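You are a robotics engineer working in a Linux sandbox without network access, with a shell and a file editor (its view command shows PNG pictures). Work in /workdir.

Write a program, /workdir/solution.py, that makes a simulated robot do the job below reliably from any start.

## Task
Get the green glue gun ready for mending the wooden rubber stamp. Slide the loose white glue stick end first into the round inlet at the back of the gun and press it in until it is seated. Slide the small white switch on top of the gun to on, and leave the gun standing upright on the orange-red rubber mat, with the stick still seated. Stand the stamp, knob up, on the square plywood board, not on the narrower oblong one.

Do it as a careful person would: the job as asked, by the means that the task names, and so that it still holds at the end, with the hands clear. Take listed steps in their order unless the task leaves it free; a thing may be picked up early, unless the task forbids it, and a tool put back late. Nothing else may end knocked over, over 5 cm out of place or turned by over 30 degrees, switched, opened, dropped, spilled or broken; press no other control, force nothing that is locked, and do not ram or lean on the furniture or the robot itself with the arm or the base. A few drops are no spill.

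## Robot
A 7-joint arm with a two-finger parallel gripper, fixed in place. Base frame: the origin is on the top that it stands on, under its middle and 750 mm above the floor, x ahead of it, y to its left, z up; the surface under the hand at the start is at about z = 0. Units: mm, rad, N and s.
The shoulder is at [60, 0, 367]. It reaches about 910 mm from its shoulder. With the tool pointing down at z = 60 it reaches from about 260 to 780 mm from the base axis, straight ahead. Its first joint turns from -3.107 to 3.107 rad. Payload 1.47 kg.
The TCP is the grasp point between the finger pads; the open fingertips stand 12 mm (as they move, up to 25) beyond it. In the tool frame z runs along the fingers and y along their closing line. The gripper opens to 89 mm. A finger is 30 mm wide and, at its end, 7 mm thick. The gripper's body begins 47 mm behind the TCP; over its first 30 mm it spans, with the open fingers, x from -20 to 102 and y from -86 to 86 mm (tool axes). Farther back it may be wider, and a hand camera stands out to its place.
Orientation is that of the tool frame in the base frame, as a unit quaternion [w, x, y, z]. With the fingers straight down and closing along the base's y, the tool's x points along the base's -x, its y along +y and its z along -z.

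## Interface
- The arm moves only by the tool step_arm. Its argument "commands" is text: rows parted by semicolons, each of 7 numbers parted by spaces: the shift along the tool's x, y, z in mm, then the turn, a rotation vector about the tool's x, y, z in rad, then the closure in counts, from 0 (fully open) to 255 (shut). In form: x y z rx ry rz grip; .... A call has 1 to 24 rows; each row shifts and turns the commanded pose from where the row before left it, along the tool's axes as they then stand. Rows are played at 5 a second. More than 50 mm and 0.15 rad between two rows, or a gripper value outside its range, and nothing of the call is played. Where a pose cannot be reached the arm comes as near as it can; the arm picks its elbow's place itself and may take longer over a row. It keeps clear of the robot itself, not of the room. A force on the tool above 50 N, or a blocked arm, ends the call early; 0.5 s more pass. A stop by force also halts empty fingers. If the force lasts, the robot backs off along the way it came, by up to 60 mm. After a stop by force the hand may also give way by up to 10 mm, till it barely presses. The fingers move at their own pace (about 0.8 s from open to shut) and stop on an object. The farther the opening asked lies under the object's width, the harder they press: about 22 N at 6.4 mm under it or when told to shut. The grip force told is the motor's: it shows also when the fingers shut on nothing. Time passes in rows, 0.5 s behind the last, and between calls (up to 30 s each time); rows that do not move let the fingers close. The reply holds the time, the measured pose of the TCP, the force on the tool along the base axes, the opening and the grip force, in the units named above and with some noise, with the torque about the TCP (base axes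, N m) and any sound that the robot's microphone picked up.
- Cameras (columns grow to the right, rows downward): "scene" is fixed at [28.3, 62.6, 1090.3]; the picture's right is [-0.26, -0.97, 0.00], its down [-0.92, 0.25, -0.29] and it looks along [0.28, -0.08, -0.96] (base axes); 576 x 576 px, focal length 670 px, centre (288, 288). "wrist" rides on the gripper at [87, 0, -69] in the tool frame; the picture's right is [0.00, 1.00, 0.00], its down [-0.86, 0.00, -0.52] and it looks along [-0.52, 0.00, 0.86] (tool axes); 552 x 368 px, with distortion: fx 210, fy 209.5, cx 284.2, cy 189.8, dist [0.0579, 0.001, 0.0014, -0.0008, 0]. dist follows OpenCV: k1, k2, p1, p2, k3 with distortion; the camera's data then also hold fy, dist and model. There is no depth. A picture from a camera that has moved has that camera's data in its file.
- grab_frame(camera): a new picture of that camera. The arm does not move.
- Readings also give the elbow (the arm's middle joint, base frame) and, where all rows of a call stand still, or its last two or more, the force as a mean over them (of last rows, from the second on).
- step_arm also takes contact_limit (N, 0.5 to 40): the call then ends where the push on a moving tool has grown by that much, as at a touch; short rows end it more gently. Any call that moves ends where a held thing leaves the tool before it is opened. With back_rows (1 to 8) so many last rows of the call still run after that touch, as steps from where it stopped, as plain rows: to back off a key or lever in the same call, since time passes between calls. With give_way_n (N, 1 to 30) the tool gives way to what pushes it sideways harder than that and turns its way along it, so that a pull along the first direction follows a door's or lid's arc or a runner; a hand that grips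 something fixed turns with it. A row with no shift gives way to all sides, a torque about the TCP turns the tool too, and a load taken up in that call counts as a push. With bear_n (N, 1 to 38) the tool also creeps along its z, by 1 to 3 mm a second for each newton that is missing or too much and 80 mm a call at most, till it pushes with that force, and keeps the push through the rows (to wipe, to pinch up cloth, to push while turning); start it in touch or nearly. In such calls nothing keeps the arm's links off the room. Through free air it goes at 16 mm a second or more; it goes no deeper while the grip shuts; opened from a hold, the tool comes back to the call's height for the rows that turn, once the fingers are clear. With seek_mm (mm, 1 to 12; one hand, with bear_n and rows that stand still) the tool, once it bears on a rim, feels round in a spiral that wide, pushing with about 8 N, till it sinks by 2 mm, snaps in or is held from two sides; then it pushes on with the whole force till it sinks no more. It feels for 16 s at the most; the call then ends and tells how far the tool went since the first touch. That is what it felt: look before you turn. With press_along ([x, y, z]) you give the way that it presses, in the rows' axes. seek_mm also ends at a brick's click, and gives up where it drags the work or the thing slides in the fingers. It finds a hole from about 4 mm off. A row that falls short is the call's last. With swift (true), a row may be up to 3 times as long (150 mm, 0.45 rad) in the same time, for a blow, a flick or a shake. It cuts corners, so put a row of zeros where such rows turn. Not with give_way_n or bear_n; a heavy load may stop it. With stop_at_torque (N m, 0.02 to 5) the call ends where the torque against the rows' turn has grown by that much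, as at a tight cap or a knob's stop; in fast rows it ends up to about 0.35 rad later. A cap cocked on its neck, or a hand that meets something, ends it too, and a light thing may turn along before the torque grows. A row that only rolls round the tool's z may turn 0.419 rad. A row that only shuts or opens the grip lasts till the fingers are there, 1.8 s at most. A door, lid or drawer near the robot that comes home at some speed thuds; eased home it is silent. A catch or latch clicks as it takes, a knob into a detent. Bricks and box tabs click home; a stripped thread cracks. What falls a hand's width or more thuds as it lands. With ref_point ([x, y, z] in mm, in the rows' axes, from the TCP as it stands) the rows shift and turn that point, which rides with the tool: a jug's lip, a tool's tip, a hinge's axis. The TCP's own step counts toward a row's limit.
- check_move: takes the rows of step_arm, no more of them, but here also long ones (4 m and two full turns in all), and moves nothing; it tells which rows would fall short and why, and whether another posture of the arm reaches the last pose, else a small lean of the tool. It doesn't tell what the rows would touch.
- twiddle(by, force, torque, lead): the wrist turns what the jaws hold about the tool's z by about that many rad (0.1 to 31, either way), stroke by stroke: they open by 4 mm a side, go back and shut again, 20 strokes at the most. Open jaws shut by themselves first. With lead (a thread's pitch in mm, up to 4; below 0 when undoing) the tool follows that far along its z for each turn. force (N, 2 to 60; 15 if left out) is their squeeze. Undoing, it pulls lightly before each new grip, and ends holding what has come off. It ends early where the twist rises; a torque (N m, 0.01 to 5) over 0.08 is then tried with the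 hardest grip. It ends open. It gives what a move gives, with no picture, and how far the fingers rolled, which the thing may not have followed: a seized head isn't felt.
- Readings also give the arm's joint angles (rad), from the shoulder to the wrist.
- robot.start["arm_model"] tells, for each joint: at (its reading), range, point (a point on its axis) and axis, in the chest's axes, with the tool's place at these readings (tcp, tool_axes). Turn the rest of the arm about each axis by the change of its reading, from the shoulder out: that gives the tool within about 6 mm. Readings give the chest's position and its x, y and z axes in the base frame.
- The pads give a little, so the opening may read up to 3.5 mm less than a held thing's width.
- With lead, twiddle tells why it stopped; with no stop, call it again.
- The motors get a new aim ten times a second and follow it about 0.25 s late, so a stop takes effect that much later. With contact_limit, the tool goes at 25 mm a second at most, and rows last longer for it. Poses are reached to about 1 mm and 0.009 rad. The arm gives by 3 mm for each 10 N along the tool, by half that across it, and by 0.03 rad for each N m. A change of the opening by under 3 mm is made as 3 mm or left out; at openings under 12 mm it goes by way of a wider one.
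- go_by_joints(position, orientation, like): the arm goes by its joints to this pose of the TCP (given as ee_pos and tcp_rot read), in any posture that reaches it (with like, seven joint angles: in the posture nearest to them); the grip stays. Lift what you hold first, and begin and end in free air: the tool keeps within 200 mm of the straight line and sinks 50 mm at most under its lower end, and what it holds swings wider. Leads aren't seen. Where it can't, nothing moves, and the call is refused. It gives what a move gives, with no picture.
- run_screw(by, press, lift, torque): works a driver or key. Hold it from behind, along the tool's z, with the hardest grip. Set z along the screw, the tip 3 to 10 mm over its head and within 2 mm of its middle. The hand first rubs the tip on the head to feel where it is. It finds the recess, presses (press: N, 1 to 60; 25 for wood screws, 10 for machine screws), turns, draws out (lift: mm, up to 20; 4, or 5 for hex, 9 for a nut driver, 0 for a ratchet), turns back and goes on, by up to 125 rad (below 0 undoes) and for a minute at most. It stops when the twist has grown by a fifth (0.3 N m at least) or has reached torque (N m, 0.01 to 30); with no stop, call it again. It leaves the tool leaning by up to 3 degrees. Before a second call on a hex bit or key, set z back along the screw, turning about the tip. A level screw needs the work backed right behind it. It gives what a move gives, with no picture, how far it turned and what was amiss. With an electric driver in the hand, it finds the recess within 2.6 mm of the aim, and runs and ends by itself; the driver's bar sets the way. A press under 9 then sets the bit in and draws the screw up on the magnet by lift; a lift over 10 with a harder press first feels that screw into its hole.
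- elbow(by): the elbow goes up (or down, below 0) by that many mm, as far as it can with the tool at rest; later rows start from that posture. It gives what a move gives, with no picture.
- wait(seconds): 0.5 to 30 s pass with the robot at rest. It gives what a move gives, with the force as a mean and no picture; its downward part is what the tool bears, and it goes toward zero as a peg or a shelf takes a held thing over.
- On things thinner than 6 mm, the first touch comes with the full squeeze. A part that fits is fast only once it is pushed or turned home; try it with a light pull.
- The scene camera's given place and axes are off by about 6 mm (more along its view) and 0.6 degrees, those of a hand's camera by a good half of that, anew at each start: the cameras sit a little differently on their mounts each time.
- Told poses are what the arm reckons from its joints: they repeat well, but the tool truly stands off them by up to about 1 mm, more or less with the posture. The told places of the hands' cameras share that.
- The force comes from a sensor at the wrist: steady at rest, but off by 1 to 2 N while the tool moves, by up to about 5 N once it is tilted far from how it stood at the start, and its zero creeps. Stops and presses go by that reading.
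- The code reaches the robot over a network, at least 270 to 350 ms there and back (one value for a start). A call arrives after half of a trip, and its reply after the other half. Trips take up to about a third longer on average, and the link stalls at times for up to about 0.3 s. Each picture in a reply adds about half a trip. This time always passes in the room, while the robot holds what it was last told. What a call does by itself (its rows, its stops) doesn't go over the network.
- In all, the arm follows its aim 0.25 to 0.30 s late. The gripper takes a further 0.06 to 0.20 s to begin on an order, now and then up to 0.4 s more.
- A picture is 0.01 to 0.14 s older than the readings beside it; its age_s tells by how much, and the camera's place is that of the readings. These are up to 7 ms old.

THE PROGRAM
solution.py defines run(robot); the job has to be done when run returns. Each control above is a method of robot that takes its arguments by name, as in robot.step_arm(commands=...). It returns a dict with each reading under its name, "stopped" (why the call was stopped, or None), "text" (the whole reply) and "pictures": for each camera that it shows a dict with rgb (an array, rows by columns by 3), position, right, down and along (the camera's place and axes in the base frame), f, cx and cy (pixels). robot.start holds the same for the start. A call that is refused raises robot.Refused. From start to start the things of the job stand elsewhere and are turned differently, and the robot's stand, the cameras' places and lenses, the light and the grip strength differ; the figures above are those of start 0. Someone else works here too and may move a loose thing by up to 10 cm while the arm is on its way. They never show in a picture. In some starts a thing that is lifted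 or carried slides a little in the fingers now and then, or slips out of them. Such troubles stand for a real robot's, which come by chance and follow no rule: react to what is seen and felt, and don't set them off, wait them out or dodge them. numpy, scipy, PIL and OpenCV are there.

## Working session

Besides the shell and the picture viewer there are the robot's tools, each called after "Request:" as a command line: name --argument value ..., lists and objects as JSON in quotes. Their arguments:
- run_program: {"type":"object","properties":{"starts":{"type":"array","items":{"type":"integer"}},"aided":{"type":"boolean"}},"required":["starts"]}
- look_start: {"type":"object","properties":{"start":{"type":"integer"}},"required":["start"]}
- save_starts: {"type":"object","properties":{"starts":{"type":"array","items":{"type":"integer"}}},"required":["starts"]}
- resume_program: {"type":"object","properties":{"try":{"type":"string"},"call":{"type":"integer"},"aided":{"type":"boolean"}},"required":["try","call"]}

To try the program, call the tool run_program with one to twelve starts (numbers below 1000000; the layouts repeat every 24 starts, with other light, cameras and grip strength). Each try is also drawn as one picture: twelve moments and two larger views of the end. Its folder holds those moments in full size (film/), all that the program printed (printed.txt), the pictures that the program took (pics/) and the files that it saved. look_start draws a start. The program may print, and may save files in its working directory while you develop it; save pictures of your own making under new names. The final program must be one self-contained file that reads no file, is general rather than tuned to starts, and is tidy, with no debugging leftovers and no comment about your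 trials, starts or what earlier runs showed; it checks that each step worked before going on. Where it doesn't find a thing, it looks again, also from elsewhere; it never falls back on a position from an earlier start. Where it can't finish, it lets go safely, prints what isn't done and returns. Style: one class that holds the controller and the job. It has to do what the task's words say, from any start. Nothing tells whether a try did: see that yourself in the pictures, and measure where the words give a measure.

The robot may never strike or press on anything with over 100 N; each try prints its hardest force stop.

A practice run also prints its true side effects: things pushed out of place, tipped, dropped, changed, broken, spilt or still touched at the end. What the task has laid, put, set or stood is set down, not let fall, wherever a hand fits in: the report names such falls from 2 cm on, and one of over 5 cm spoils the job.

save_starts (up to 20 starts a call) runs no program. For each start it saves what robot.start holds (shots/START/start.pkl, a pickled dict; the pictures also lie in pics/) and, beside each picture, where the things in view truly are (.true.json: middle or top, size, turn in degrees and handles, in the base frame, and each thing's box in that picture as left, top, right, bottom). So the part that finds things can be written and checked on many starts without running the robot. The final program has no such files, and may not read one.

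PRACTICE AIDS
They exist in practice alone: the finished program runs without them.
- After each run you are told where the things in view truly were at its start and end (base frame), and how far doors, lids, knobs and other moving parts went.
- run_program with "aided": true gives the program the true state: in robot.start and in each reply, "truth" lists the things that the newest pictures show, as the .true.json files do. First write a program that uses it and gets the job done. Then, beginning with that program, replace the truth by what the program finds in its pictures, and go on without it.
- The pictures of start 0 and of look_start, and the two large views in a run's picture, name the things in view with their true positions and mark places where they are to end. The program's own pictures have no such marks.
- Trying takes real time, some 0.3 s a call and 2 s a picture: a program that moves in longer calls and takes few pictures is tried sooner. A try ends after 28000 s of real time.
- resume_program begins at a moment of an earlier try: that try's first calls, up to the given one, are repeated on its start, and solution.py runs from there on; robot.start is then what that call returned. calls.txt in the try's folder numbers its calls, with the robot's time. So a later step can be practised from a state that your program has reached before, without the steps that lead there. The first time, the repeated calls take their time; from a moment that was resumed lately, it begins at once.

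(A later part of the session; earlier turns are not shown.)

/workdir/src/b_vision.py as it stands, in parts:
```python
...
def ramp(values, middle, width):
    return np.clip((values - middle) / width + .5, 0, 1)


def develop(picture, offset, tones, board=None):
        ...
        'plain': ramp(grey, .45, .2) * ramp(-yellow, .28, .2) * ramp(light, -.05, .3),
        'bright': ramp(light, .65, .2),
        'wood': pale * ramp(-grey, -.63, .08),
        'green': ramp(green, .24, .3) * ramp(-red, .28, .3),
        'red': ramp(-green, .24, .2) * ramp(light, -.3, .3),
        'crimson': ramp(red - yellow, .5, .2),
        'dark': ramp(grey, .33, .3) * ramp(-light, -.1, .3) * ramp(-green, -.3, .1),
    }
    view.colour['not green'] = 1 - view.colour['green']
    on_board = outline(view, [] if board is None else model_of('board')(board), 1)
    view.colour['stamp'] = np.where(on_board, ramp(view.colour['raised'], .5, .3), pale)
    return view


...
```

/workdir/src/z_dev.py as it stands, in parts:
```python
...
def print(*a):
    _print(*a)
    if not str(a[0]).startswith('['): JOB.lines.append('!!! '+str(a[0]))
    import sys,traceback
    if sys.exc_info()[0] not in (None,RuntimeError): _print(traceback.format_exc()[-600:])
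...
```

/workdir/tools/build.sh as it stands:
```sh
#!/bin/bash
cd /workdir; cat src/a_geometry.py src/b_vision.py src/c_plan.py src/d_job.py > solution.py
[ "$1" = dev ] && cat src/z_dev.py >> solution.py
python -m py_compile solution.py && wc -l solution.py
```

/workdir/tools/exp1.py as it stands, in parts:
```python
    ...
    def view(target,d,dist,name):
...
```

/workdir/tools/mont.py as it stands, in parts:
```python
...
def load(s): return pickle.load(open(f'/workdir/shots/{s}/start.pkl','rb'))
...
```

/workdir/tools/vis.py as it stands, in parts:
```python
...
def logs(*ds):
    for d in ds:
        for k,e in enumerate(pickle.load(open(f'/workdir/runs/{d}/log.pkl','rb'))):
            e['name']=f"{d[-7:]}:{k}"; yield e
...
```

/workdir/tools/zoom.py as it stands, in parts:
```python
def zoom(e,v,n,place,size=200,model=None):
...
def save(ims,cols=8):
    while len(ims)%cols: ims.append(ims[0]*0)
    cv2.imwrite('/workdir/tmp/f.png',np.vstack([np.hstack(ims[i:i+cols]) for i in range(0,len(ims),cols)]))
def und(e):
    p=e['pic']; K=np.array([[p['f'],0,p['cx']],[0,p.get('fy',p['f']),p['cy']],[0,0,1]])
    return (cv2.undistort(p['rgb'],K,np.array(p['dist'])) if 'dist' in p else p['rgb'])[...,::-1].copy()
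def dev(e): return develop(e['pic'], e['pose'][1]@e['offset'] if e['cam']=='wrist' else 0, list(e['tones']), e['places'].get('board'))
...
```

View /workdir/runs/042_start112/film.png

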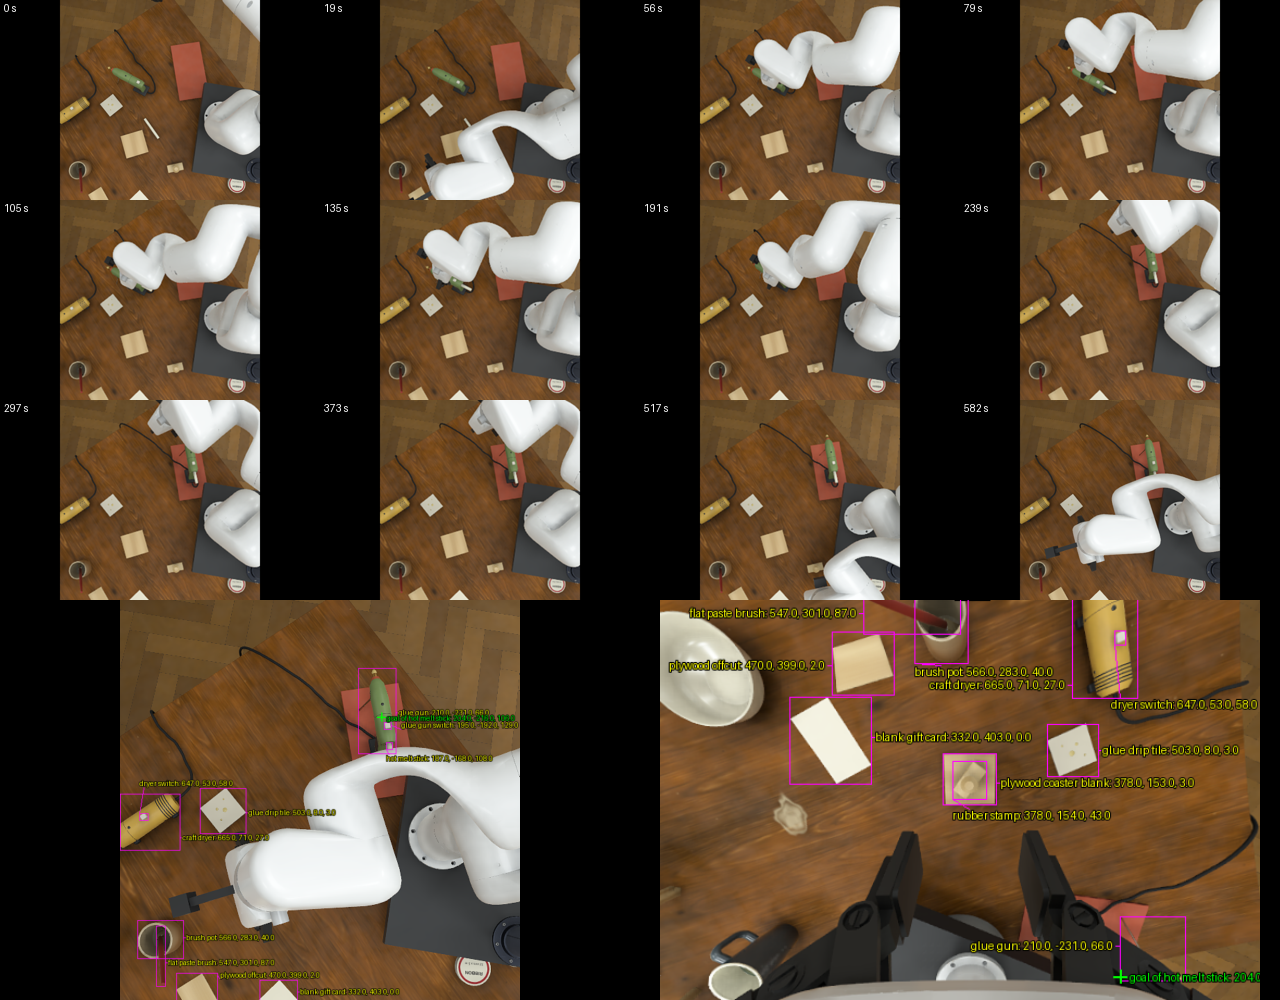

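View /workdir/runs/042_start121/film.png

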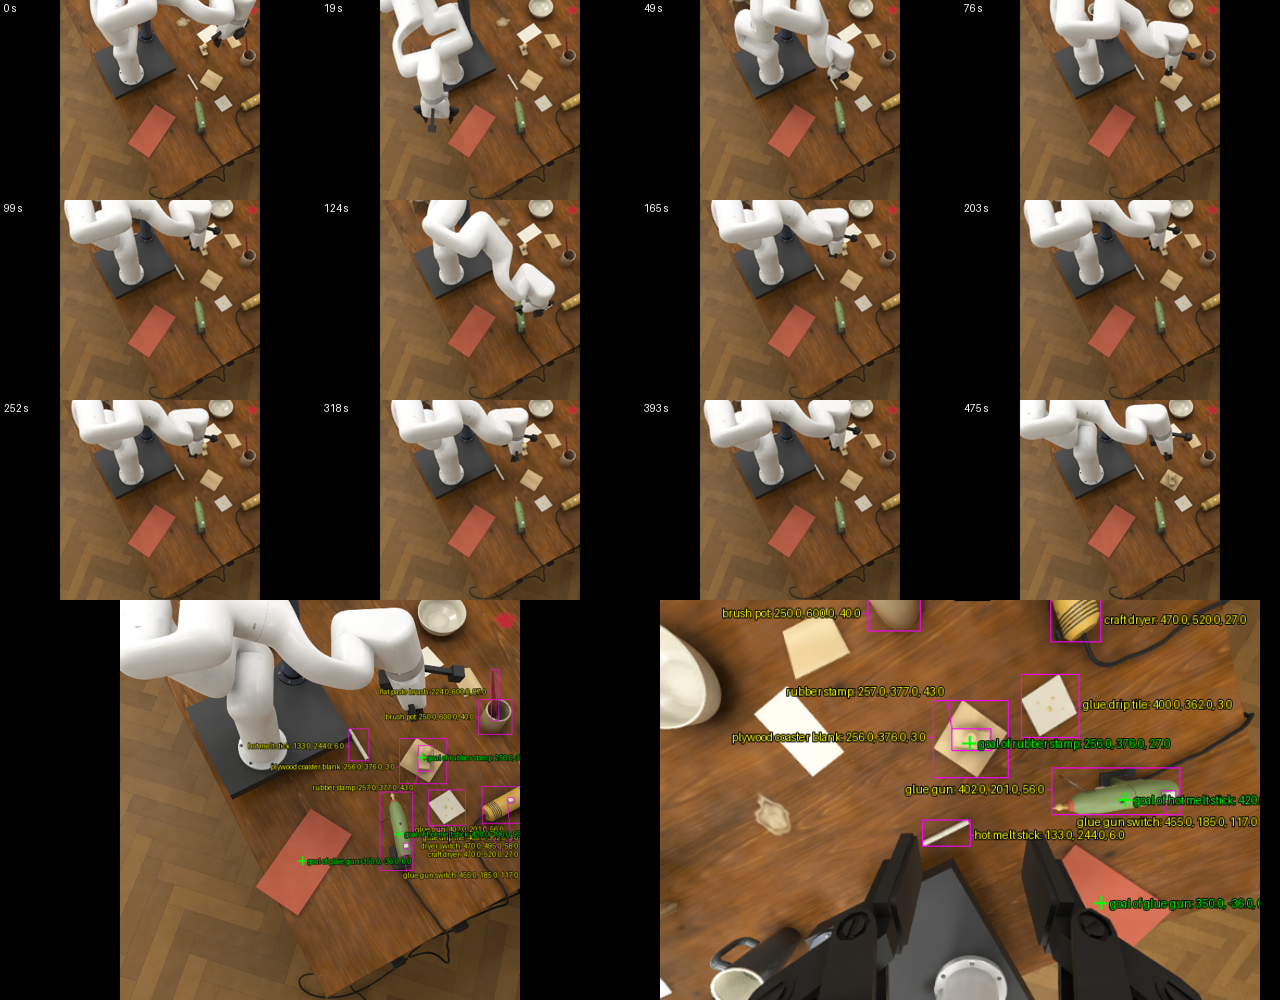

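```bash
cd /workdir; python3 - <<'EOF'
import glob,json,numpy as np
for f in sorted(glob.glob('runs/042_start112/pics/*wrist.json'))[17:62]:
    J=json.load(open(f)); print(f[-14:-11],np.round(J['position']),np.round(J['along'],2),end=' | ')
EOF
echo; grep -n "go_by\|grab" runs/042_start112/calls.txt | sed -n 20,70p | cut -d: -f2 | paste - - - - -
```

```text
091 [ 478. -113.  300.] [-0.49  0.16 -0.86] | 106 [515. -98. 299.] [-0.49  0.16 -0.86] | 109 [532.  -5. 432.] [-0.24 -0.   -0.97] | 112 [ 448. -271.  433.] [-0.2   0.13 -0.97] | 116 [ 280. -307.  300.] [-0.3   0.42 -0.86] | 122 [ 497. -119.  282.] [-0.49  0.15 -0.86] | 129 [ 497. -119.  157.] [-0.49  0.15 -0.86] | 132 [ 497. -118.  177.] [-0.49  0.15 -0.86] | 145 [ 502. -146.  299.] [-0.49  0.15 -0.86] | 148 [530.  -4. 433.] [-0.24 -0.   -0.97] | 151 [ 447. -270.  432.] [-0.2   0.14 -0.97] | 155 [ 276. -308.  299.] [-0.29  0.42 -0.86] | 160 [ 497. -116.  282.] [-0.5   0.15 -0.86] | 168 [ 497. -116.  157.] [-0.49  0.15 -0.86] | 171 [ 497. -116.  176.] [-0.49  0.15 -0.86] | 173 [ 480. -138.  176.] [-0.48  0.19 -0.86] | 176 [ 462. -158.  176.] [-0.47  0.22 -0.86] | 178 [ 442. -176.  176.] [-0.45  0.26 -0.86] | 180 [ 422. -194.  176.] [-0.43  0.29 -0.86] | 182 [ 401. -210.  176.] [-0.41  0.31 -0.86] | 184 [ 377. -225.  176.] [-0.38  0.35 -0.86] | 187 [ 353. -236.  176.] [-0.35  0.38 -0.86] | 189 [ 328. -247.  176.] [-0.32  0.4  -0.86] | 191 [ 302. -255.  176.] [-0.29  0.43 -0.86] | 193 [ 275. -262.  175.] [-0.24  0.46 -0.86] | 195 [ 251. -267.  176.] [-0.21  0.47 -0.86] | 198 [ 223. -268.  176.] [-0.16  0.49 -0.86] | 199 [ 223. -268.  176.] [-0.16  0.49 -0.86] | 209 [ 218. -257.  305.] [-0.16  0.49 -0.86] | 223 [ 253. -278.  306.] [-0.17  0.48 -0.86] | 237 [ 208. -297.  306.] [-0.17  0.48 -0.86] | 253 [ 222. -263.  306.]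 [-0.17  0.48 -0.86] | 267 [ 255. -279.  307.] [-0.17  0.48 -0.86] | 281 [ 208. -295.  306.] [-0.17  0.48 -0.86] | 296 [ 222. -262.  305.] [-0.16  0.48 -0.86] | 310 [ 254. -279.  306.] [-0.17  0.49 -0.86] | 324 [ 208. -295.  306.] [-0.17  0.48 -0.86] | 339 [ 221. -264.  305.] [-0.16  0.49 -0.86] | 354 [ 255. -279.  307.] [-0.17  0.48 -0.86] | 365 [ 207. -296.  306.] [-0.18  0.48 -0.86] | 380 [ 221. -263.  307.] [-0.16  0.48 -0.86] | 394 [ 254. -279.  306.] [-0.16  0.48 -0.86] | 412 [ 207. -297.  305.] [-0.18  0.49 -0.85] | 425 [498. 202. 298.] [-0.47 -0.22 -0.86] | 429 [159. 346. 330.] [ 0.18 -0.49 -0.86] | 
76 100.9 s grab_frame	88 120.4 s grab_frame	91 123.5 s grab_frame	94 126.5 s grab_frame	97 129.2 s grab_frame
102 135.3 s grab_frame	108 145.0 s grab_frame	111 147.3 s grab_frame	118 157.1 s go_by_joints	122 160.8 s grab_frame
125 164.0 s grab_frame	128 167.7 s grab_frame	131 171.2 s grab_frame	136 176.9 s grab_frame	143 186.7 s grab_frame
146 189.0 s grab_frame	148 191.1 s grab_frame	150 193.2 s grab_frame	152 195.3 s grab_frame	154 197.4 s grab_frame
156 199.4 s grab_frame	158 201.4 s grab_frame	160 203.4 s grab_frame	162 205.5 s grab_frame	164 208.3 s grab_frame
166 210.1 s grab_frame	168 211.8 s grab_frame	170 213.6 s grab_frame	171 214.1 s grab_frame	180 225.7 s grab_frame
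185 231.4 s go_by_joints	189 239.2 s go_by_joints	193 244.0 s grab_frame	198 249.3 s go_by_joints	202 257.1 s go_by_joints
206 261.7 s grab_frame	212 268.0 s go_by_joints	216 276.0 s go_by_joints	220 281.8 s grab_frame	225 289.2 s go_by_joints
229 297.0 s go_by_joints	233 301.7 s grab_frame	238 307.2 s go_by_joints	242 315.1 s go_by_joints	246 319.9 s grab_frame
252 326.2 s go_by_joints	256 334.2 s go_by_joints	260 339.9 s grab_frame	265 346.3 s go_by_joints	269 354.2 s go_by_joints
273 359.1 s grab_frame				
```

```bash
cd /workdir; tools/build.sh dev; for d in runs/0{28,30,39}_*; do echo $d $(grep -h "cord anchor" $d/dev.txt | cut -c6-80| tr '\n' ' ') $(grep -h "plan the way to the mat" $d/dev.txt | tail -1| cut -c30-200) $(grep -h "^.[0-9]*. state" $d/dev.txt | tail -1 | sed 's/.*tilt/tilt/'); done; ls -d runs/*_start{16,40}
```

```text
1286 solution.py
runs/028_start28 cord anchor [ 635.2 -409.4 0. ] winding 117.4 cord anchor [ 670.9 -368. 0. ] winding 109.8 at checks 1 cost 33.9 lift 19.0 turn 166.4 from [ 408.1 -192.7] mid [ 276.1 -239.4] to [ 157. -227.3] tilt 0
runs/028_start29 cord anchor [ 483.8 -686. 0. ] winding 91.2 at checks 1 cost 32.4 lift 19.0 turn 25.3 from [ 257.4 -373.5] mid [ 148. -366.2] to [ 55.2 -330.7] tilt 0
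runs/028_start30 cord anchor [ 523.1 -673.9 0. ] winding 95.5 at checks 1 cost 43.3 lift 19.0 turn 39.6 from [ 287.2 -419.8] mid [ 141.2 -469. ] to [ -12.4 -469. ] tilt 0
runs/028_start31 cord anchor [ 828. -258. 0.] winding 192.4 at checks 1 cost 49.3 lift 19.0 turn 127.6 from [ 557.8 -257.1] mid [ 396.7 -347.9] to [ 235.2 -368.4] tilt 0
runs/028_start32 cord anchor [ 471.1 -697.8 0. ] winding 11.4 at checks 1 cost 30.1 lift 19.0 turn -43.0 from [ 222.8 -476.6] mid [ 91.1 -435.6] to [ -8.6 -363.3] tilt 0
runs/028_start33 cord anchor [ 840.3 -239.4 0. ] winding 12.7 at checks 1 cost 25.5 lift 19.0 turn -12.2 from [ 379.1 -204.4] mid [ 371. -307.7] to [ 332.1 -414.9] tilt 0
runs/028_start34 cord anchor [ 632. -427.7 0. ] winding 9.4 at checks 1 cost 21.3 lift 19.0 turn 24.6 from [420.3 -76.4] mid [ 330.7 -164. ] to [ 228.5 -204.1] tilt 0
runs/028_start35 cord anchor [792.1 115.1 0. ] winding 31.4 at checks 1 cost 28.9 lift 19.0 turn 5.5 from [457.3 203. ] mid [475.5 76.7] to [456.6 -42.6] tilt 0
runs/028_start36 cord anchor [ 830.7 -228.7 0. ] winding -52.5 at checks 1 cost 24.3 lift 19.0 turn -51.1 from [ 417.8 -196. ] mid [ 414.6 -285.8] to [ 389.9 -379.8] tilt 0
runs/028_start37 cord anchor [ 636. -423.9 0. ] winding -39.4 at checks 1 cost 26.7 lift 19.0 turn -37.1 from [ 356.8 -218.7] mid [ 215.1 -263.2] to [ 91.2 -240.3] tilt 0
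runs/028_start39 cord anchor [ 817.3 -249.8 0. ] winding 24.0 at checks 1 cost 21.6 lift 19.0 turn 38.1 from [ 307.8 -218.9] mid [ 331. -311.9] to [ 333.1 -413.8] tilt 0
runs/028_start47 cord anchor [ 570.3 -456. 0. ] winding 185.6 at checks 1 cost 32.1 lift 19.0 turn 196.1 from [ 447.7 -217. ] mid [ 300. -278.9] to [ 162.9 -272.9] tilt 0
runs/030_start48 cord anchor [ 705.5 -348.5 0. ] winding -24.6 at checks 1 cost 55.4 lift 19.0 19.0 turn -15.9 from [ 452.3 -159.9] mid [ 320.9 -210.3] to [ 199.3 -203.3] tilt 0
runs/030_start49 cord anchor [803.4 146.3 0. ] winding 11.7 at checks 1 cost 44.8 lift 19.0 19.0 turn -30.0 from [401.2 201.4] mid [396.8 70.9] to [350.1 -34.5] tilt 3
runs/030_start50 cord anchor [ 681.4 -340.3 0. ] winding -62.7 at checks 1 cost 43.5 lift 19.0 19.0 turn 17.0 from [ 371.9 -138. ] mid [ 243.1 -219.7] to [ 113.8 -224.6] tilt 0
runs/030_start51 cord anchor [ 112.8 -722.4 0. ] winding 115.5 at checks 1 cost 50.6 lift 19.0 19.0 turn 49.4 from [ 176.6 -393.7] mid [ 59.8 -321.4] to [ -6.3 -222.6] tilt 0
runs/030_start52 cord anchor [ 637.8 -405.4 0. ] winding 118.2 at checks 1 cost 39.1 lift 19.0 19.0 turn 192.9 from [ 449.6 -167.3] mid [ 298.2 -237.1] to [ 159.1 -227.5] tilt 0
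runs/030_start53 cord anchor [ 482.9 -685.5 0. ] winding 92.1 at checks 1 cost 35.1 lift 19.0 19.0 turn 25.5 from [ 255.2 -373.9] mid [ 145.8 -366.4] to [ 53. -330.7] tilt 0
runs/030_start54 cord anchor [ 523.7 -671.5 0. ] winding 95.9 at checks 1 cost 46.2 lift 19.0 19.0 turn 39.3 from [ 289.2 -420.2] mid [ 142.2 -470.6] to [ -12.8 -471.2] tilt 0
runs/030_start55 cord anchor [ 829.3 -250.3 0. ] winding 193.1 at checks 1 cost 51.8 lift 19.0 19.0 turn 127.9 from [ 559.5 -255.7] mid [ 398.3 -346.1] to [ 237.1 -366.3] tilt 0
runs/030_start56 cord anchor [ 522.2 -660.2 0. ] winding 22.3 at checks 1 cost 52.8 lift 19.0 19.0 turn -43.7 from [ 225.3 -476.5] mid [ 93.7 -434.9] to [ -5.6 -362.2] tilt 0
runs/030_start57 cord anchor [ 837.3 -249.8 0. ] winding 13.2 at checks 1 cost 27.9 lift 19.0 19.0 turn -11.0 from [ 390.4 -208.4] mid [ 376.4 -310.2] to [ 332.6 -413.9] tilt 0
runs/030_start60 cord anchor [ 826.1 -230.6 0. ] winding -53.2 at checks 1 cost 26.9 lift 19.0 19.0 turn -51.3 from [ 418.6 -196.6] mid [ 414.7 -286.1] to [ 389.3 -379.5] tilt 0
runs/030_start69 cord anchor [ 245.1 -249.6 0. ] winding 0.0 at checks 1 cost 45.2 lift 19.0 19.0 turn 0.5 from [ 442.9 -207.2] mid [ 421.3 -324.4] to [ 364. -441.3] tilt 0
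runs/039_start109 cord anchor [ 607.1 -445.7 0. ] winding -47.1 cord anchor [ 601.5 -443.5 0. ] winding -48.1 at checks 1 cost 25.1 lift 19.0 19.0 turn -37.6 from [ 364.7 -218.4] mid [ 223.6 -265.4] to [ 98.7 -245.7] tilt 0
runs/039_start13 cord anchor [ 606.9 -446.2 0. ] winding -46.9 at checks 1 cost 25.0 lift 19.0 19.0 turn -37.3 from [ 357.6 -218.8] mid [ 220.5 -265.3] to [ 97.8 -248. ] tilt 0
runs/039_start24 cord anchor [ 710.9 -348.9 0. ] winding -24.2 at checks 1 cost 55.4 lift 19.0 19.0 turn -16.3 from [ 453.7 -159.3] mid [ 322.1 -210.1] to [ 200.3 -203.4] tilt 0
runs/039_start25 cord anchor [799.1 145.3 0. ] winding 10.8 at checks 1 cost 44.7 lift 19.0 19.0 turn -30.2 from [398.9 203.4] mid [395.7 72.5] to [349.7 -33.5] tilt 0
runs/039_start37 cord anchor [ 640.8 -416.1 0. ] winding -37.3 at checks 1 cost 31.4 lift 19.0 19.0 turn -36.9 from [ 356.9 -219. ] mid [ 225.8 -265.5] to [ 106.4 -252.9] tilt 0
runs/026_start16ls: cannot access 'runs/*_start40': No such file or directory
```

Request:
run_program --starts '[112]' --aided true

```text
start 112: the program ran to its end; ended at 610 s after 443 calls; force stops 0; side effects: none; picture: runs/043_start112/film.png
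truly, at the start (base frame, mm): hot melt stick middle [318.0, 78.0, 5.0], turned -135.0 degrees; glue gun inlet top [429.0, -96.0, 95.0], turned 159.0 degrees; glue gun switch middle [394.0, -84.0, 117.0], slid to 0.0 (shut 0.0, open 9.0); rubber stamp middle [197.0, 218.0, 38.0], turned 21.0 degrees; plywood coaster blank middle [378.0, 153.0, 3.0], turned 116.0 degrees; glue gun middle [447.0, -102.0, 56.0], turned -19.0 degrees; iron rest top [197.0, -196.0, 6.0], turned -162.0 degrees
truly, at the end (base frame, mm): hot melt stick middle [189.0, -168.0, 108.0], turned -147.0 degrees; glue gun inlet top [204.0, -215.0, 106.0], turned -80.0 degrees; glue gun switch middle [196.0, -191.0, 129.0], slid to 9.0 (shut 0.0, open 9.0); rubber stamp middle [379.0, 153.0, 43.0], turned -11.0 degrees; plywood coaster blank middle [378.0, 153.0, 3.0], turned 116.0 degrees; glue gun middle [210.0, -230.0, 65.0], turned -72.0 degrees; flat paste brush middle [547.0, 301.0, 87.0], turned 45.0 degrees; brush pot middle [566.0, 283.0, 40.0], turned 45.0 degrees; glue drip tile middle [503.0, 8.0, 3.0], turned 49.0 degrees; dryer switch middle [647.0, 53.0, 58.0], slid to 0.0 (shut 0.0, open 9.0); blank gift card middle [332.0, 403.0, 0.0], its own corners [[324.0, 329.0, 0.0], [400.0, 431.0, 0.0], [340.0, 477.0, 0.0], [263.0, 375.0, 0.0]], 100% lying open; plywood offcut middle [470.0, 399.0, 2.0], turned 131.0 degrees; craft dryer middle [665.0, 71.0, 27.0], turned 45.0 degrees
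truly, parts that move: glue gun switch slides from 0 (shut) to 9 (open) mm: 0 at the start, 0 to 9 on the way, 9 at the end; glue gun trigger slides from 0 (shut) to 13 (open) mm: -0 at the start, -0 to -0 on the way, -0 at the end; dryer switch slides from 0 (shut) to 9 (open) mm: 0 at the start, 0 to 0 on the way, 0 at the end
Setback: the arm stopped short: out of reach.
Setback: the arm stopped short: out of reach.
Setback: the arm stopped short: out of reach.
Setback: the arm stopped short: out of reach.
Setback: the arm stopped short: out of reach.
Setback: the fingers met something behind the switch.
Setback: the arm stopped short: out of reach.
Setback: the arm stopped short: out of reach.
Setback: the arm stopped short: out of reach.
Setback: the arm stopped short: out of reach.
Setback: the arm stopped short: out of reach.
Setback: the arm stopped short: out of reach.
Setback: the arm stopped short: out of reach.
Setback: the arm stopped short: out of reach.
Setback: the arm stopped short: out of reach.
Setback: the arm stopped short: out of reach.
Setback: the arm stopped short: stopped in row 2: the arm was blocked (arm near the robot's body); the commanded pose is now the measured one.
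Not done: seat the glue stick.
```

```bash
cd /workdir; grep -A42 "> move_gun" runs/043_start112/dev.txt | cut -c1-250 | head -60; grep -h "cord anchor\|way to the mat" runs/026_start16/dev.txt | cut -c1-200; grep -B6 -A3 "blocked" runs/043_start112/dev.txt | cut -c1-250; cat tools/vis.py tools/zoom.py
```

```text
[127] > move_gun
[133]   cord anchor [243.4 -90.6   0. ] winding 19.0
[135]   see #22 mat True q=0.94 shift 3.6 err [3.1 1.5 0.3]
[135]   plan the way to the mat checks 1 cost 41.5
[141]   see #23 gun True q=0.95 shift 0.5 err [ 1.5 -0.4  0.4]
[147]   picked gun 29.6 [415.  -92.   87.3] polar [-0.1 -0.  -0. ] j [-0.2  0.2 -0.1  2.6  0.1  0.3  0. ]
[147]   inhand #24 gun [41.7 -0.7 31.3] tilt 0 op 29.6
[147]   plan the way to the mat checks 1 cost 41.5 lift 19.0 19.0 turn -54.0 from [ 456.3 -104.9] mid [ 336.4 -199.2] to [ 208.8 -227. ]
[149]   inhand #25 gun [41.8 -1.4 30.9] tilt 0 op 29.6 F [0.1, 0.0, -2.6] keep 1.00
[151]   inhand #26 gun [41.7 -0.9 31. ] tilt 0 op 29.6 F [0.1, -0.3, -2.5] keep 1.00
[153]   inhand #27 gun [41.3 -0.7 31.6] tilt 0 op 29.6 F [0.3, -0.2, -2.7] keep 1.00
[155]   inhand #28 gun [41.7 -0.5 31.1] tilt 0 op 29.6 F [0.4, -0.5, -2.3] keep 1.00
[157]   inhand #29 gun [41.2 -1.  31.2] tilt 0 op 29.6 F [0.3, -0.6, -3.0] keep 1.00
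[159]   inhand #30 gun [40.9 -0.4 31.6] tilt 0 op 29.6 F [0.8, -0.3, -2.6] keep 1.00
[161]   inhand #31 gun [41.7 -1.5 30.3] tilt 0 op 29.6 F [1.0, -0.5, -2.8] keep 1.00
[163]   inhand #32 gun [41.8 -0.7 30.8] tilt 0 op 29.6 F [0.9, -0.4, -2.4] keep 1.00
[165]   inhand #33 gun [41.2 -0.6 31. ] tilt 0 op 29.6 F [0.9, -0.6, -2.6] keep 1.00
[167]   inhand #34 gun [41.7 -0.8 31.2] tilt 0 op 29.6 F [1.3, -0.2, -2.4] keep 1.00
[170]   inhand #35 gun [41.9 -0.4 31. ] tilt 0 op 29.6 F [0.9, -0.3, -2.6] keep 1.00
[171]   inhand #36 gun [41.4  0.  30.6] tilt 0 op 29.6 F [0.9, 0.0, -2.0] keep 1.00
[173]   inhand #37 gun [41.4 -0.6 31. ] tilt 0 op 29.6 F [1.0, 0.2, -2.5] keep 0.99
[173]   inhand #38 gun [41.4 -0.6 31. ] tilt 0 op 29.6
[173]   see #38 mat True q=0.34 shift 1.2 err [1.9 1.3 0.5]
[177]    reply [ 195.3 -186.3   99.6] F [0.9, -0.2, -1.6] op 29.6 stopped in row 3: the force on the tool changed by as much as was aske []
[185]   see #39 gun True q=0.84 shift 7.0 err [3.7 0.1 0.4]
[185] state length 53.0 true 41.4 switch 7.8 true 9.0 tilt 4
[185] > press_stick
[188]   unwind [-0.4 -0.9 -0.7  2.9 -0.6  1.1  0.7]
[194]    reply [173.3 -95.9 187.4] F [0.1, 0.2, 0.5] op 0.0 None ['out of reach, approached as far as the arm can: row 6 (row 6: joint 2, 4 at its end (1 is at the shoulder); short by 25.0 mm and 0.0 rad)']
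!!! Setback: the arm stopped short: out of reach.
[194] > recover
[194]   unwind [ 0.1 -2.  -1.2  3.2 -1.1  2.   1.4]
[204]   see #40 gun True q=0.95 shift 0.7 err [4.3 0.5 0.5]
[204] state length 52.3 true 41.4 switch 8.0 true 9.0 tilt 4
[204] > press_stick
[207]   unwind [-1.4 -0.9  0.5  3.   0.5  1.1 -0.1]
[214]    reply [175.9 -97.5 185.9] F [-0.1, 0.4, 0.4] op 0.0 None ['out of reach, approached as far as the arm can: row 6 (row 6: joint 2, 4 at its end (1 is at the shoulder); short by 25.0 mm and 0.0 rad)']
!!! Setback: the arm stopped short: out of reach.
[214] > recover
[214]   unwind [ 0.1 -2.  -1.2  3.2 -1.2  2.   1.4]
[224]   see #41 gun True q=0.84 shift 0.6 err [ 4.5 -0.1  0.8]
[224] state length 54.0 true 41.4 switch 7.4 true 9.0 tilt 4
[224] > press_stick
[134]   cord anchor [ 614.5 -416.9    0. ] winding 141.6
[136]   plan the way to the mat checks 1 cost 34.5
[151]   plan the way to the mat checks 1 cost 31.0 lift 19.0 turn 126.5 from [ 450.3 -102. ] mid [ 324.8 -182.5] to [ 199.3 -195.3]
[490]   see #55 board True q=1.00 shift 6.4 err [-1.2 -2.5  0.4]
[502]   see_stamp #58 True stamp [0.92, 0.95, 0.96] [198.5 220.8   0.4   0. ] [197.0, 218.0, 38.0] 0
[502]   plan the stamp checks 1 cost 1.8
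[510]   see #59 stamp True q=0.96 shift 1.7 err [1.7 0.5 0.9]
[520]   picked stamp 27.5 [198.3 219.5  79.2] polar [-0.6  0.   0. ] j [ 0.1  0.1  0.8  3.  -0.4  0.1  0.9]
[520]   plan the way to the board checks 1 cost 12.3 lift 24.0 24.0 turn -32.6 from [198.4 219.1] mid [289.7 204. ] to [380.7 153. ]
[522]    reply [198.5 220.   81.3] F [0.1, 0.3, 0.0] op 27.5 stopped in row 2: the arm was blocked (arm near the robot's body); the ['stops so far: 1']
!!! Setback: the arm stopped short: stopped in row 2: the arm was blocked (arm near the robot's body); the commanded pose is now the measured one.
[522] > recover
[523]    reply [198.7 220.   81.3] F [0.0, 0.5, -0.1] op 27.5 None ['stops so far: 1']
[524]    reply [198.5 220.1  84.9] F [0.2, 0.5, -0.2] op 27.5 None ['stops so far: 1']
import sys,pickle,json,glob,numpy as np,cv2
for f in sorted(glob.glob('/workdir/src/[abc]_*.py')): exec(open(f).read())
NAMES={'stick':'hot melt stick','gun':'glue gun','stamp':'rubber stamp','board':'plywood coaster blank','mat':'iron rest'}
def true_place(T,n):
    t=T.get(NAMES[n])
    if t is None: return None
    c=t.get('centre',t.get('top')); return np.array([c[0],c[1],np.radians(t['yaw']+(90 if n in('stick','mat') else 0)),0])
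def shots(ids=range(40)):
    for i in ids:
        s=pickle.load(open(f'/workdir/shots/{i}/start.pkl','rb')); T={}
        for j in (i%24,i%24+24):
          for g in glob.glob(f'/workdir/shots/{j}/pics/*.true.json'):
            for t in json.load(open(g))['things']: T.setdefault(t['name'],t)
        for cam in ('scene','wrist'):
            w,x,y,z=s['tcp_rot']
            yield dict(name=f'{i}{cam[0]}',cam=cam,pic=s['pictures'][cam],truth=T,pose=(np.array(s['ee_pos']),Rotation.from_quat([x,y,z,w]).as_matrix()))
def logs(*ds):
    for d in ds:
        for k,e in enumerate(pickle.load(open(f'/workdir/runs/{d}/log.pkl','rb'))):
            e['name']=f"{d[-7:]}:{k}"; yield e
def paint(v):
    c=v.colour; out=np.zeros(v.inside.shape+(3,),np.float32)
    for n,col in dict(white=(255,255,255),green=(0,255,0),wood=(0,200,255),red=(0,0,255),dark=(160,60,0)).items(): out+=c[n][...,None]*np.float32(col)
    return np.clip(out*v.inside[...,None],0,255).astype(np.uint8)
def zoom(e,v,n,place,size=200,model=None):
    p=e['pic']; K=np.array([[p['f'],0,p['cx']],[0,p.get('fy',p['f']),p['cy']],[0,0,1]])
    im=cv2.undistort(p['rgb'],K,np.array(p['dist'])) if 'dist' in p else p['rgb']
    parts=(model or model_of)(n)(place); px=project(v,np.vstack(parts)); c=(px.min(0)+px.max(0))/2; r=np.ptp(px,axis=0).max()*.75+4; z=size/2/r
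    M=np.array([[z,0,-(c[0]-r)*z],[0,z,-(c[1]-r)*z]])
    a=cv2.warpAffine(im[...,::-1].copy(),M,(size,size),flags=cv2.INTER_CUBIC); b=cv2.warpAffine(paint(v),M,(size,size)); a2=a.copy()
    m=np.zeros((size,size),np.uint8)
    for part in parts: cv2.fillConvexPoly(m,cv2.convexHull(np.int32((project(v,part)-c+r)*z*16)),1,8,4)
    cs=cv2.findContours(m,cv2.RETR_LIST,cv2.CHAIN_APPROX_NONE)[0]
    cv2.drawContours(b,cs,-1,(255,0,255),1); cv2.drawContours(a2,cs,-1,(255,0,255),1)
    cv2.putText(a,e['name'][-10:],(2,12),0,.4,(0,255,255),1)
    return np.vstack([a,a2,b])
def save(ims,cols=8):
    while len(ims)%cols: ims.append(ims[0]*0)
    cv2.imwrite('/workdir/tmp/f.png',np.vstack([np.hstack(ims[i:i+cols]) for i in range(0,len(ims),cols)]))
def und(e):
    p=e['pic']; K=np.array([[p['f'],0,p['cx']],[0,p.get('fy',p['f']),p['cy']],[0,0,1]])
    return (cv2.undistort(p['rgb'],K,np.array(p['dist'])) if 'dist' in p else p['rgb'])[...,::-1].copy()
def dev(e): return develop(e['pic'], e['pose'][1]@e['offset'] if e['cam']=='wrist' else 0, list(e['tones']), e['places'].get('board'))
def crop(e,v,groups,x0,y0,x1,y1,z=3):
    a=cv2.resize(und(e)[y0:y1,x0:x1],None,fx=z,fy=z,interpolation=cv2.INTER_CUBIC)
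    for parts,col in zip(groups,[(255,0,255),(255,255,0),(0,0,255),(0,255,255)]):
        m=np.zeros(a.shape[:2],np.uint8)
        for part in parts: cv2.fillConvexPoly(m,cv2.convexHull(np.int32(np.clip((project(v,part)+.5-(x0,y0))*z-.5,-3e4,3e4)*16)),1,8,4)
        cv2.drawContours(a,cv2.findContours(m,cv2.RETR_LIST,cv2.CHAIN_APPROX_NONE)[0],-1,col,1)
    cv2.putText(a,e['name'][-10:],(2,12),0,.4,(0,255,255),1)
    return a
```

```bash
cd /workdir; cat > tools/t_cord.py <<'EOF'
exec(open('/workdir/tools/vis.py').read()); exec(open('/workdir/tools/zoom.py').read())
import os
def cord_cases():
    if os.path.exists('/workdir/tmp/cord_cases.pkl'): return pickle.load(open('/workdir/tmp/cord_cases.pkl','rb'))
    out=[]
    for d in sorted(glob.glob('/workdir/runs/0[2-9]*_start*')):
        if not os.path.exists(d+'/log.pkl') or int(d.split('/')[-1][:3])<25: continue
        L=list(logs(d.split('/')[-1]))
        for k in range(1,len(L)-1):
            if L[k]['name'] and L[k]['pose'][0][2]>325 and L[k+1]['pose'][0][2]>325 and k>8 and L[k-1]['pose'][0][2]<300 and L[k+2]['pose'][0][2]<300 and 'gun' in L[k]['places']:
                out.append((d.split('/')[-1],L[k],L[k+1]))
    pickle.dump(out,open('/workdir/tmp/cord_cases.pkl','wb')); return out
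if __name__=='__main__':
    C=cord_cases(); print(len(C),[c[0][2:] for c in C])
    ims=[]
    for d,a,b in C:
        if d in sys.argv[1:]:
            for e in (a,b):
                v=dev(e); ims+= [und(e),cv2.cvtColor(np.uint8(v.colour['dark']*255),cv2.COLOR_GRAY2BGR)]
    save(ims,2)
EOF
python3 tools/t_cord.py 043_start112 030_start69
```

```text
65 ['6_start10', '6_start10', '6_start12', '6_start14', '6_start16', '6_start17', '6_start19', '7_start24', '7_start25', '7_start26', '7_start27', '7_start38', '7_start43', '7_start44', '7_start45', '7_start46', '7_start47', '7_start47', '7_start47', '7_start47', '7_start47', '7_start47', '7_start47', '7_start47', '7_start47', '7_start47', '7_start47', '7_start47', '7_start47', '7_start47', '7_start47', '7_start47', '7_start47', '8_start28', '8_start28', '8_start29', '8_start30', '8_start31', '8_start32', '8_start33', '8_start34', '8_start35', '8_start36', '8_start37', '8_start39', '8_start47', '0_start48', '0_start49', '0_start50', '0_start51', '0_start52', '0_start53', '0_start54', '0_start55', '0_start56', '0_start57', '0_start60', '0_start69', '9_start109', '9_start109', '9_start13', '9_start24', '9_start25', '9_start37', '3_start112']
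```

View /workdir/tmp/f.png

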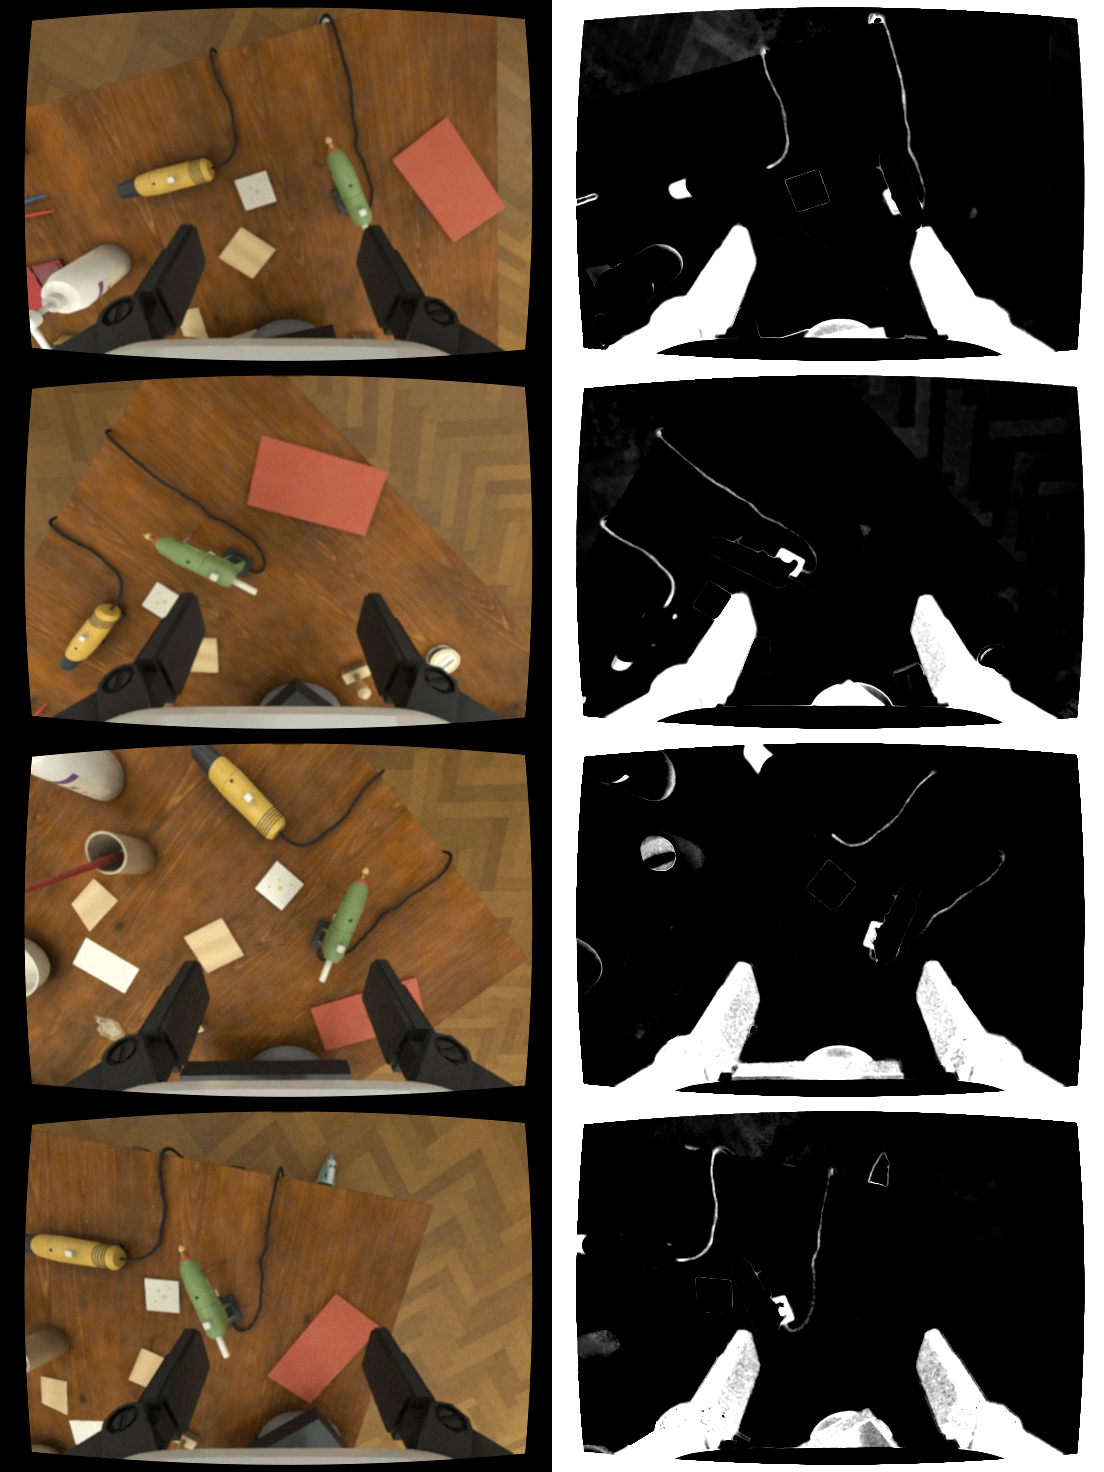

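```bash
cd /workdir; python3 - <<'EOF'
p='src/b_vision.py'
s=open(p).read()
s=s.replace("""    view.colour['not green'] =""","""    groove = cv2.morphologyEx(light, cv2.MORPH_BLACKHAT, np.ones((7, 7)))
    view.colour['cord'] = ramp(groove, .4, .3) * ramp(grey, .15, .15) * ramp(-light, .1, .3)
    view.colour['not green'] =""")
open(p,'w').write(s)
EOF
cat > tmp/c1.py <<'EOF'
__name__='x'
exec(open('/workdir/tools/t_cord.py').read())
C=cord_cases(); ims=[]
for d,a,b in C:
    if d in sys.argv[1:]:
        for e in (a,b):
            v=dev(e); g=lambda m:cv2.cvtColor(np.uint8(m*255),cv2.COLOR_GRAY2BGR)
            e2=dict(e,pic=dict(e['pic'],rgb=cv2.GaussianBlur(e['pic']['rgb'],(0,0),1.)))
            ims+= [g(v.colour['cord']),g(dev(e2).colour['cord'])]
save(ims,2)
EOF
python3 tmp/c1.py 043_start112 030_start69
```

```text
(no output)
```

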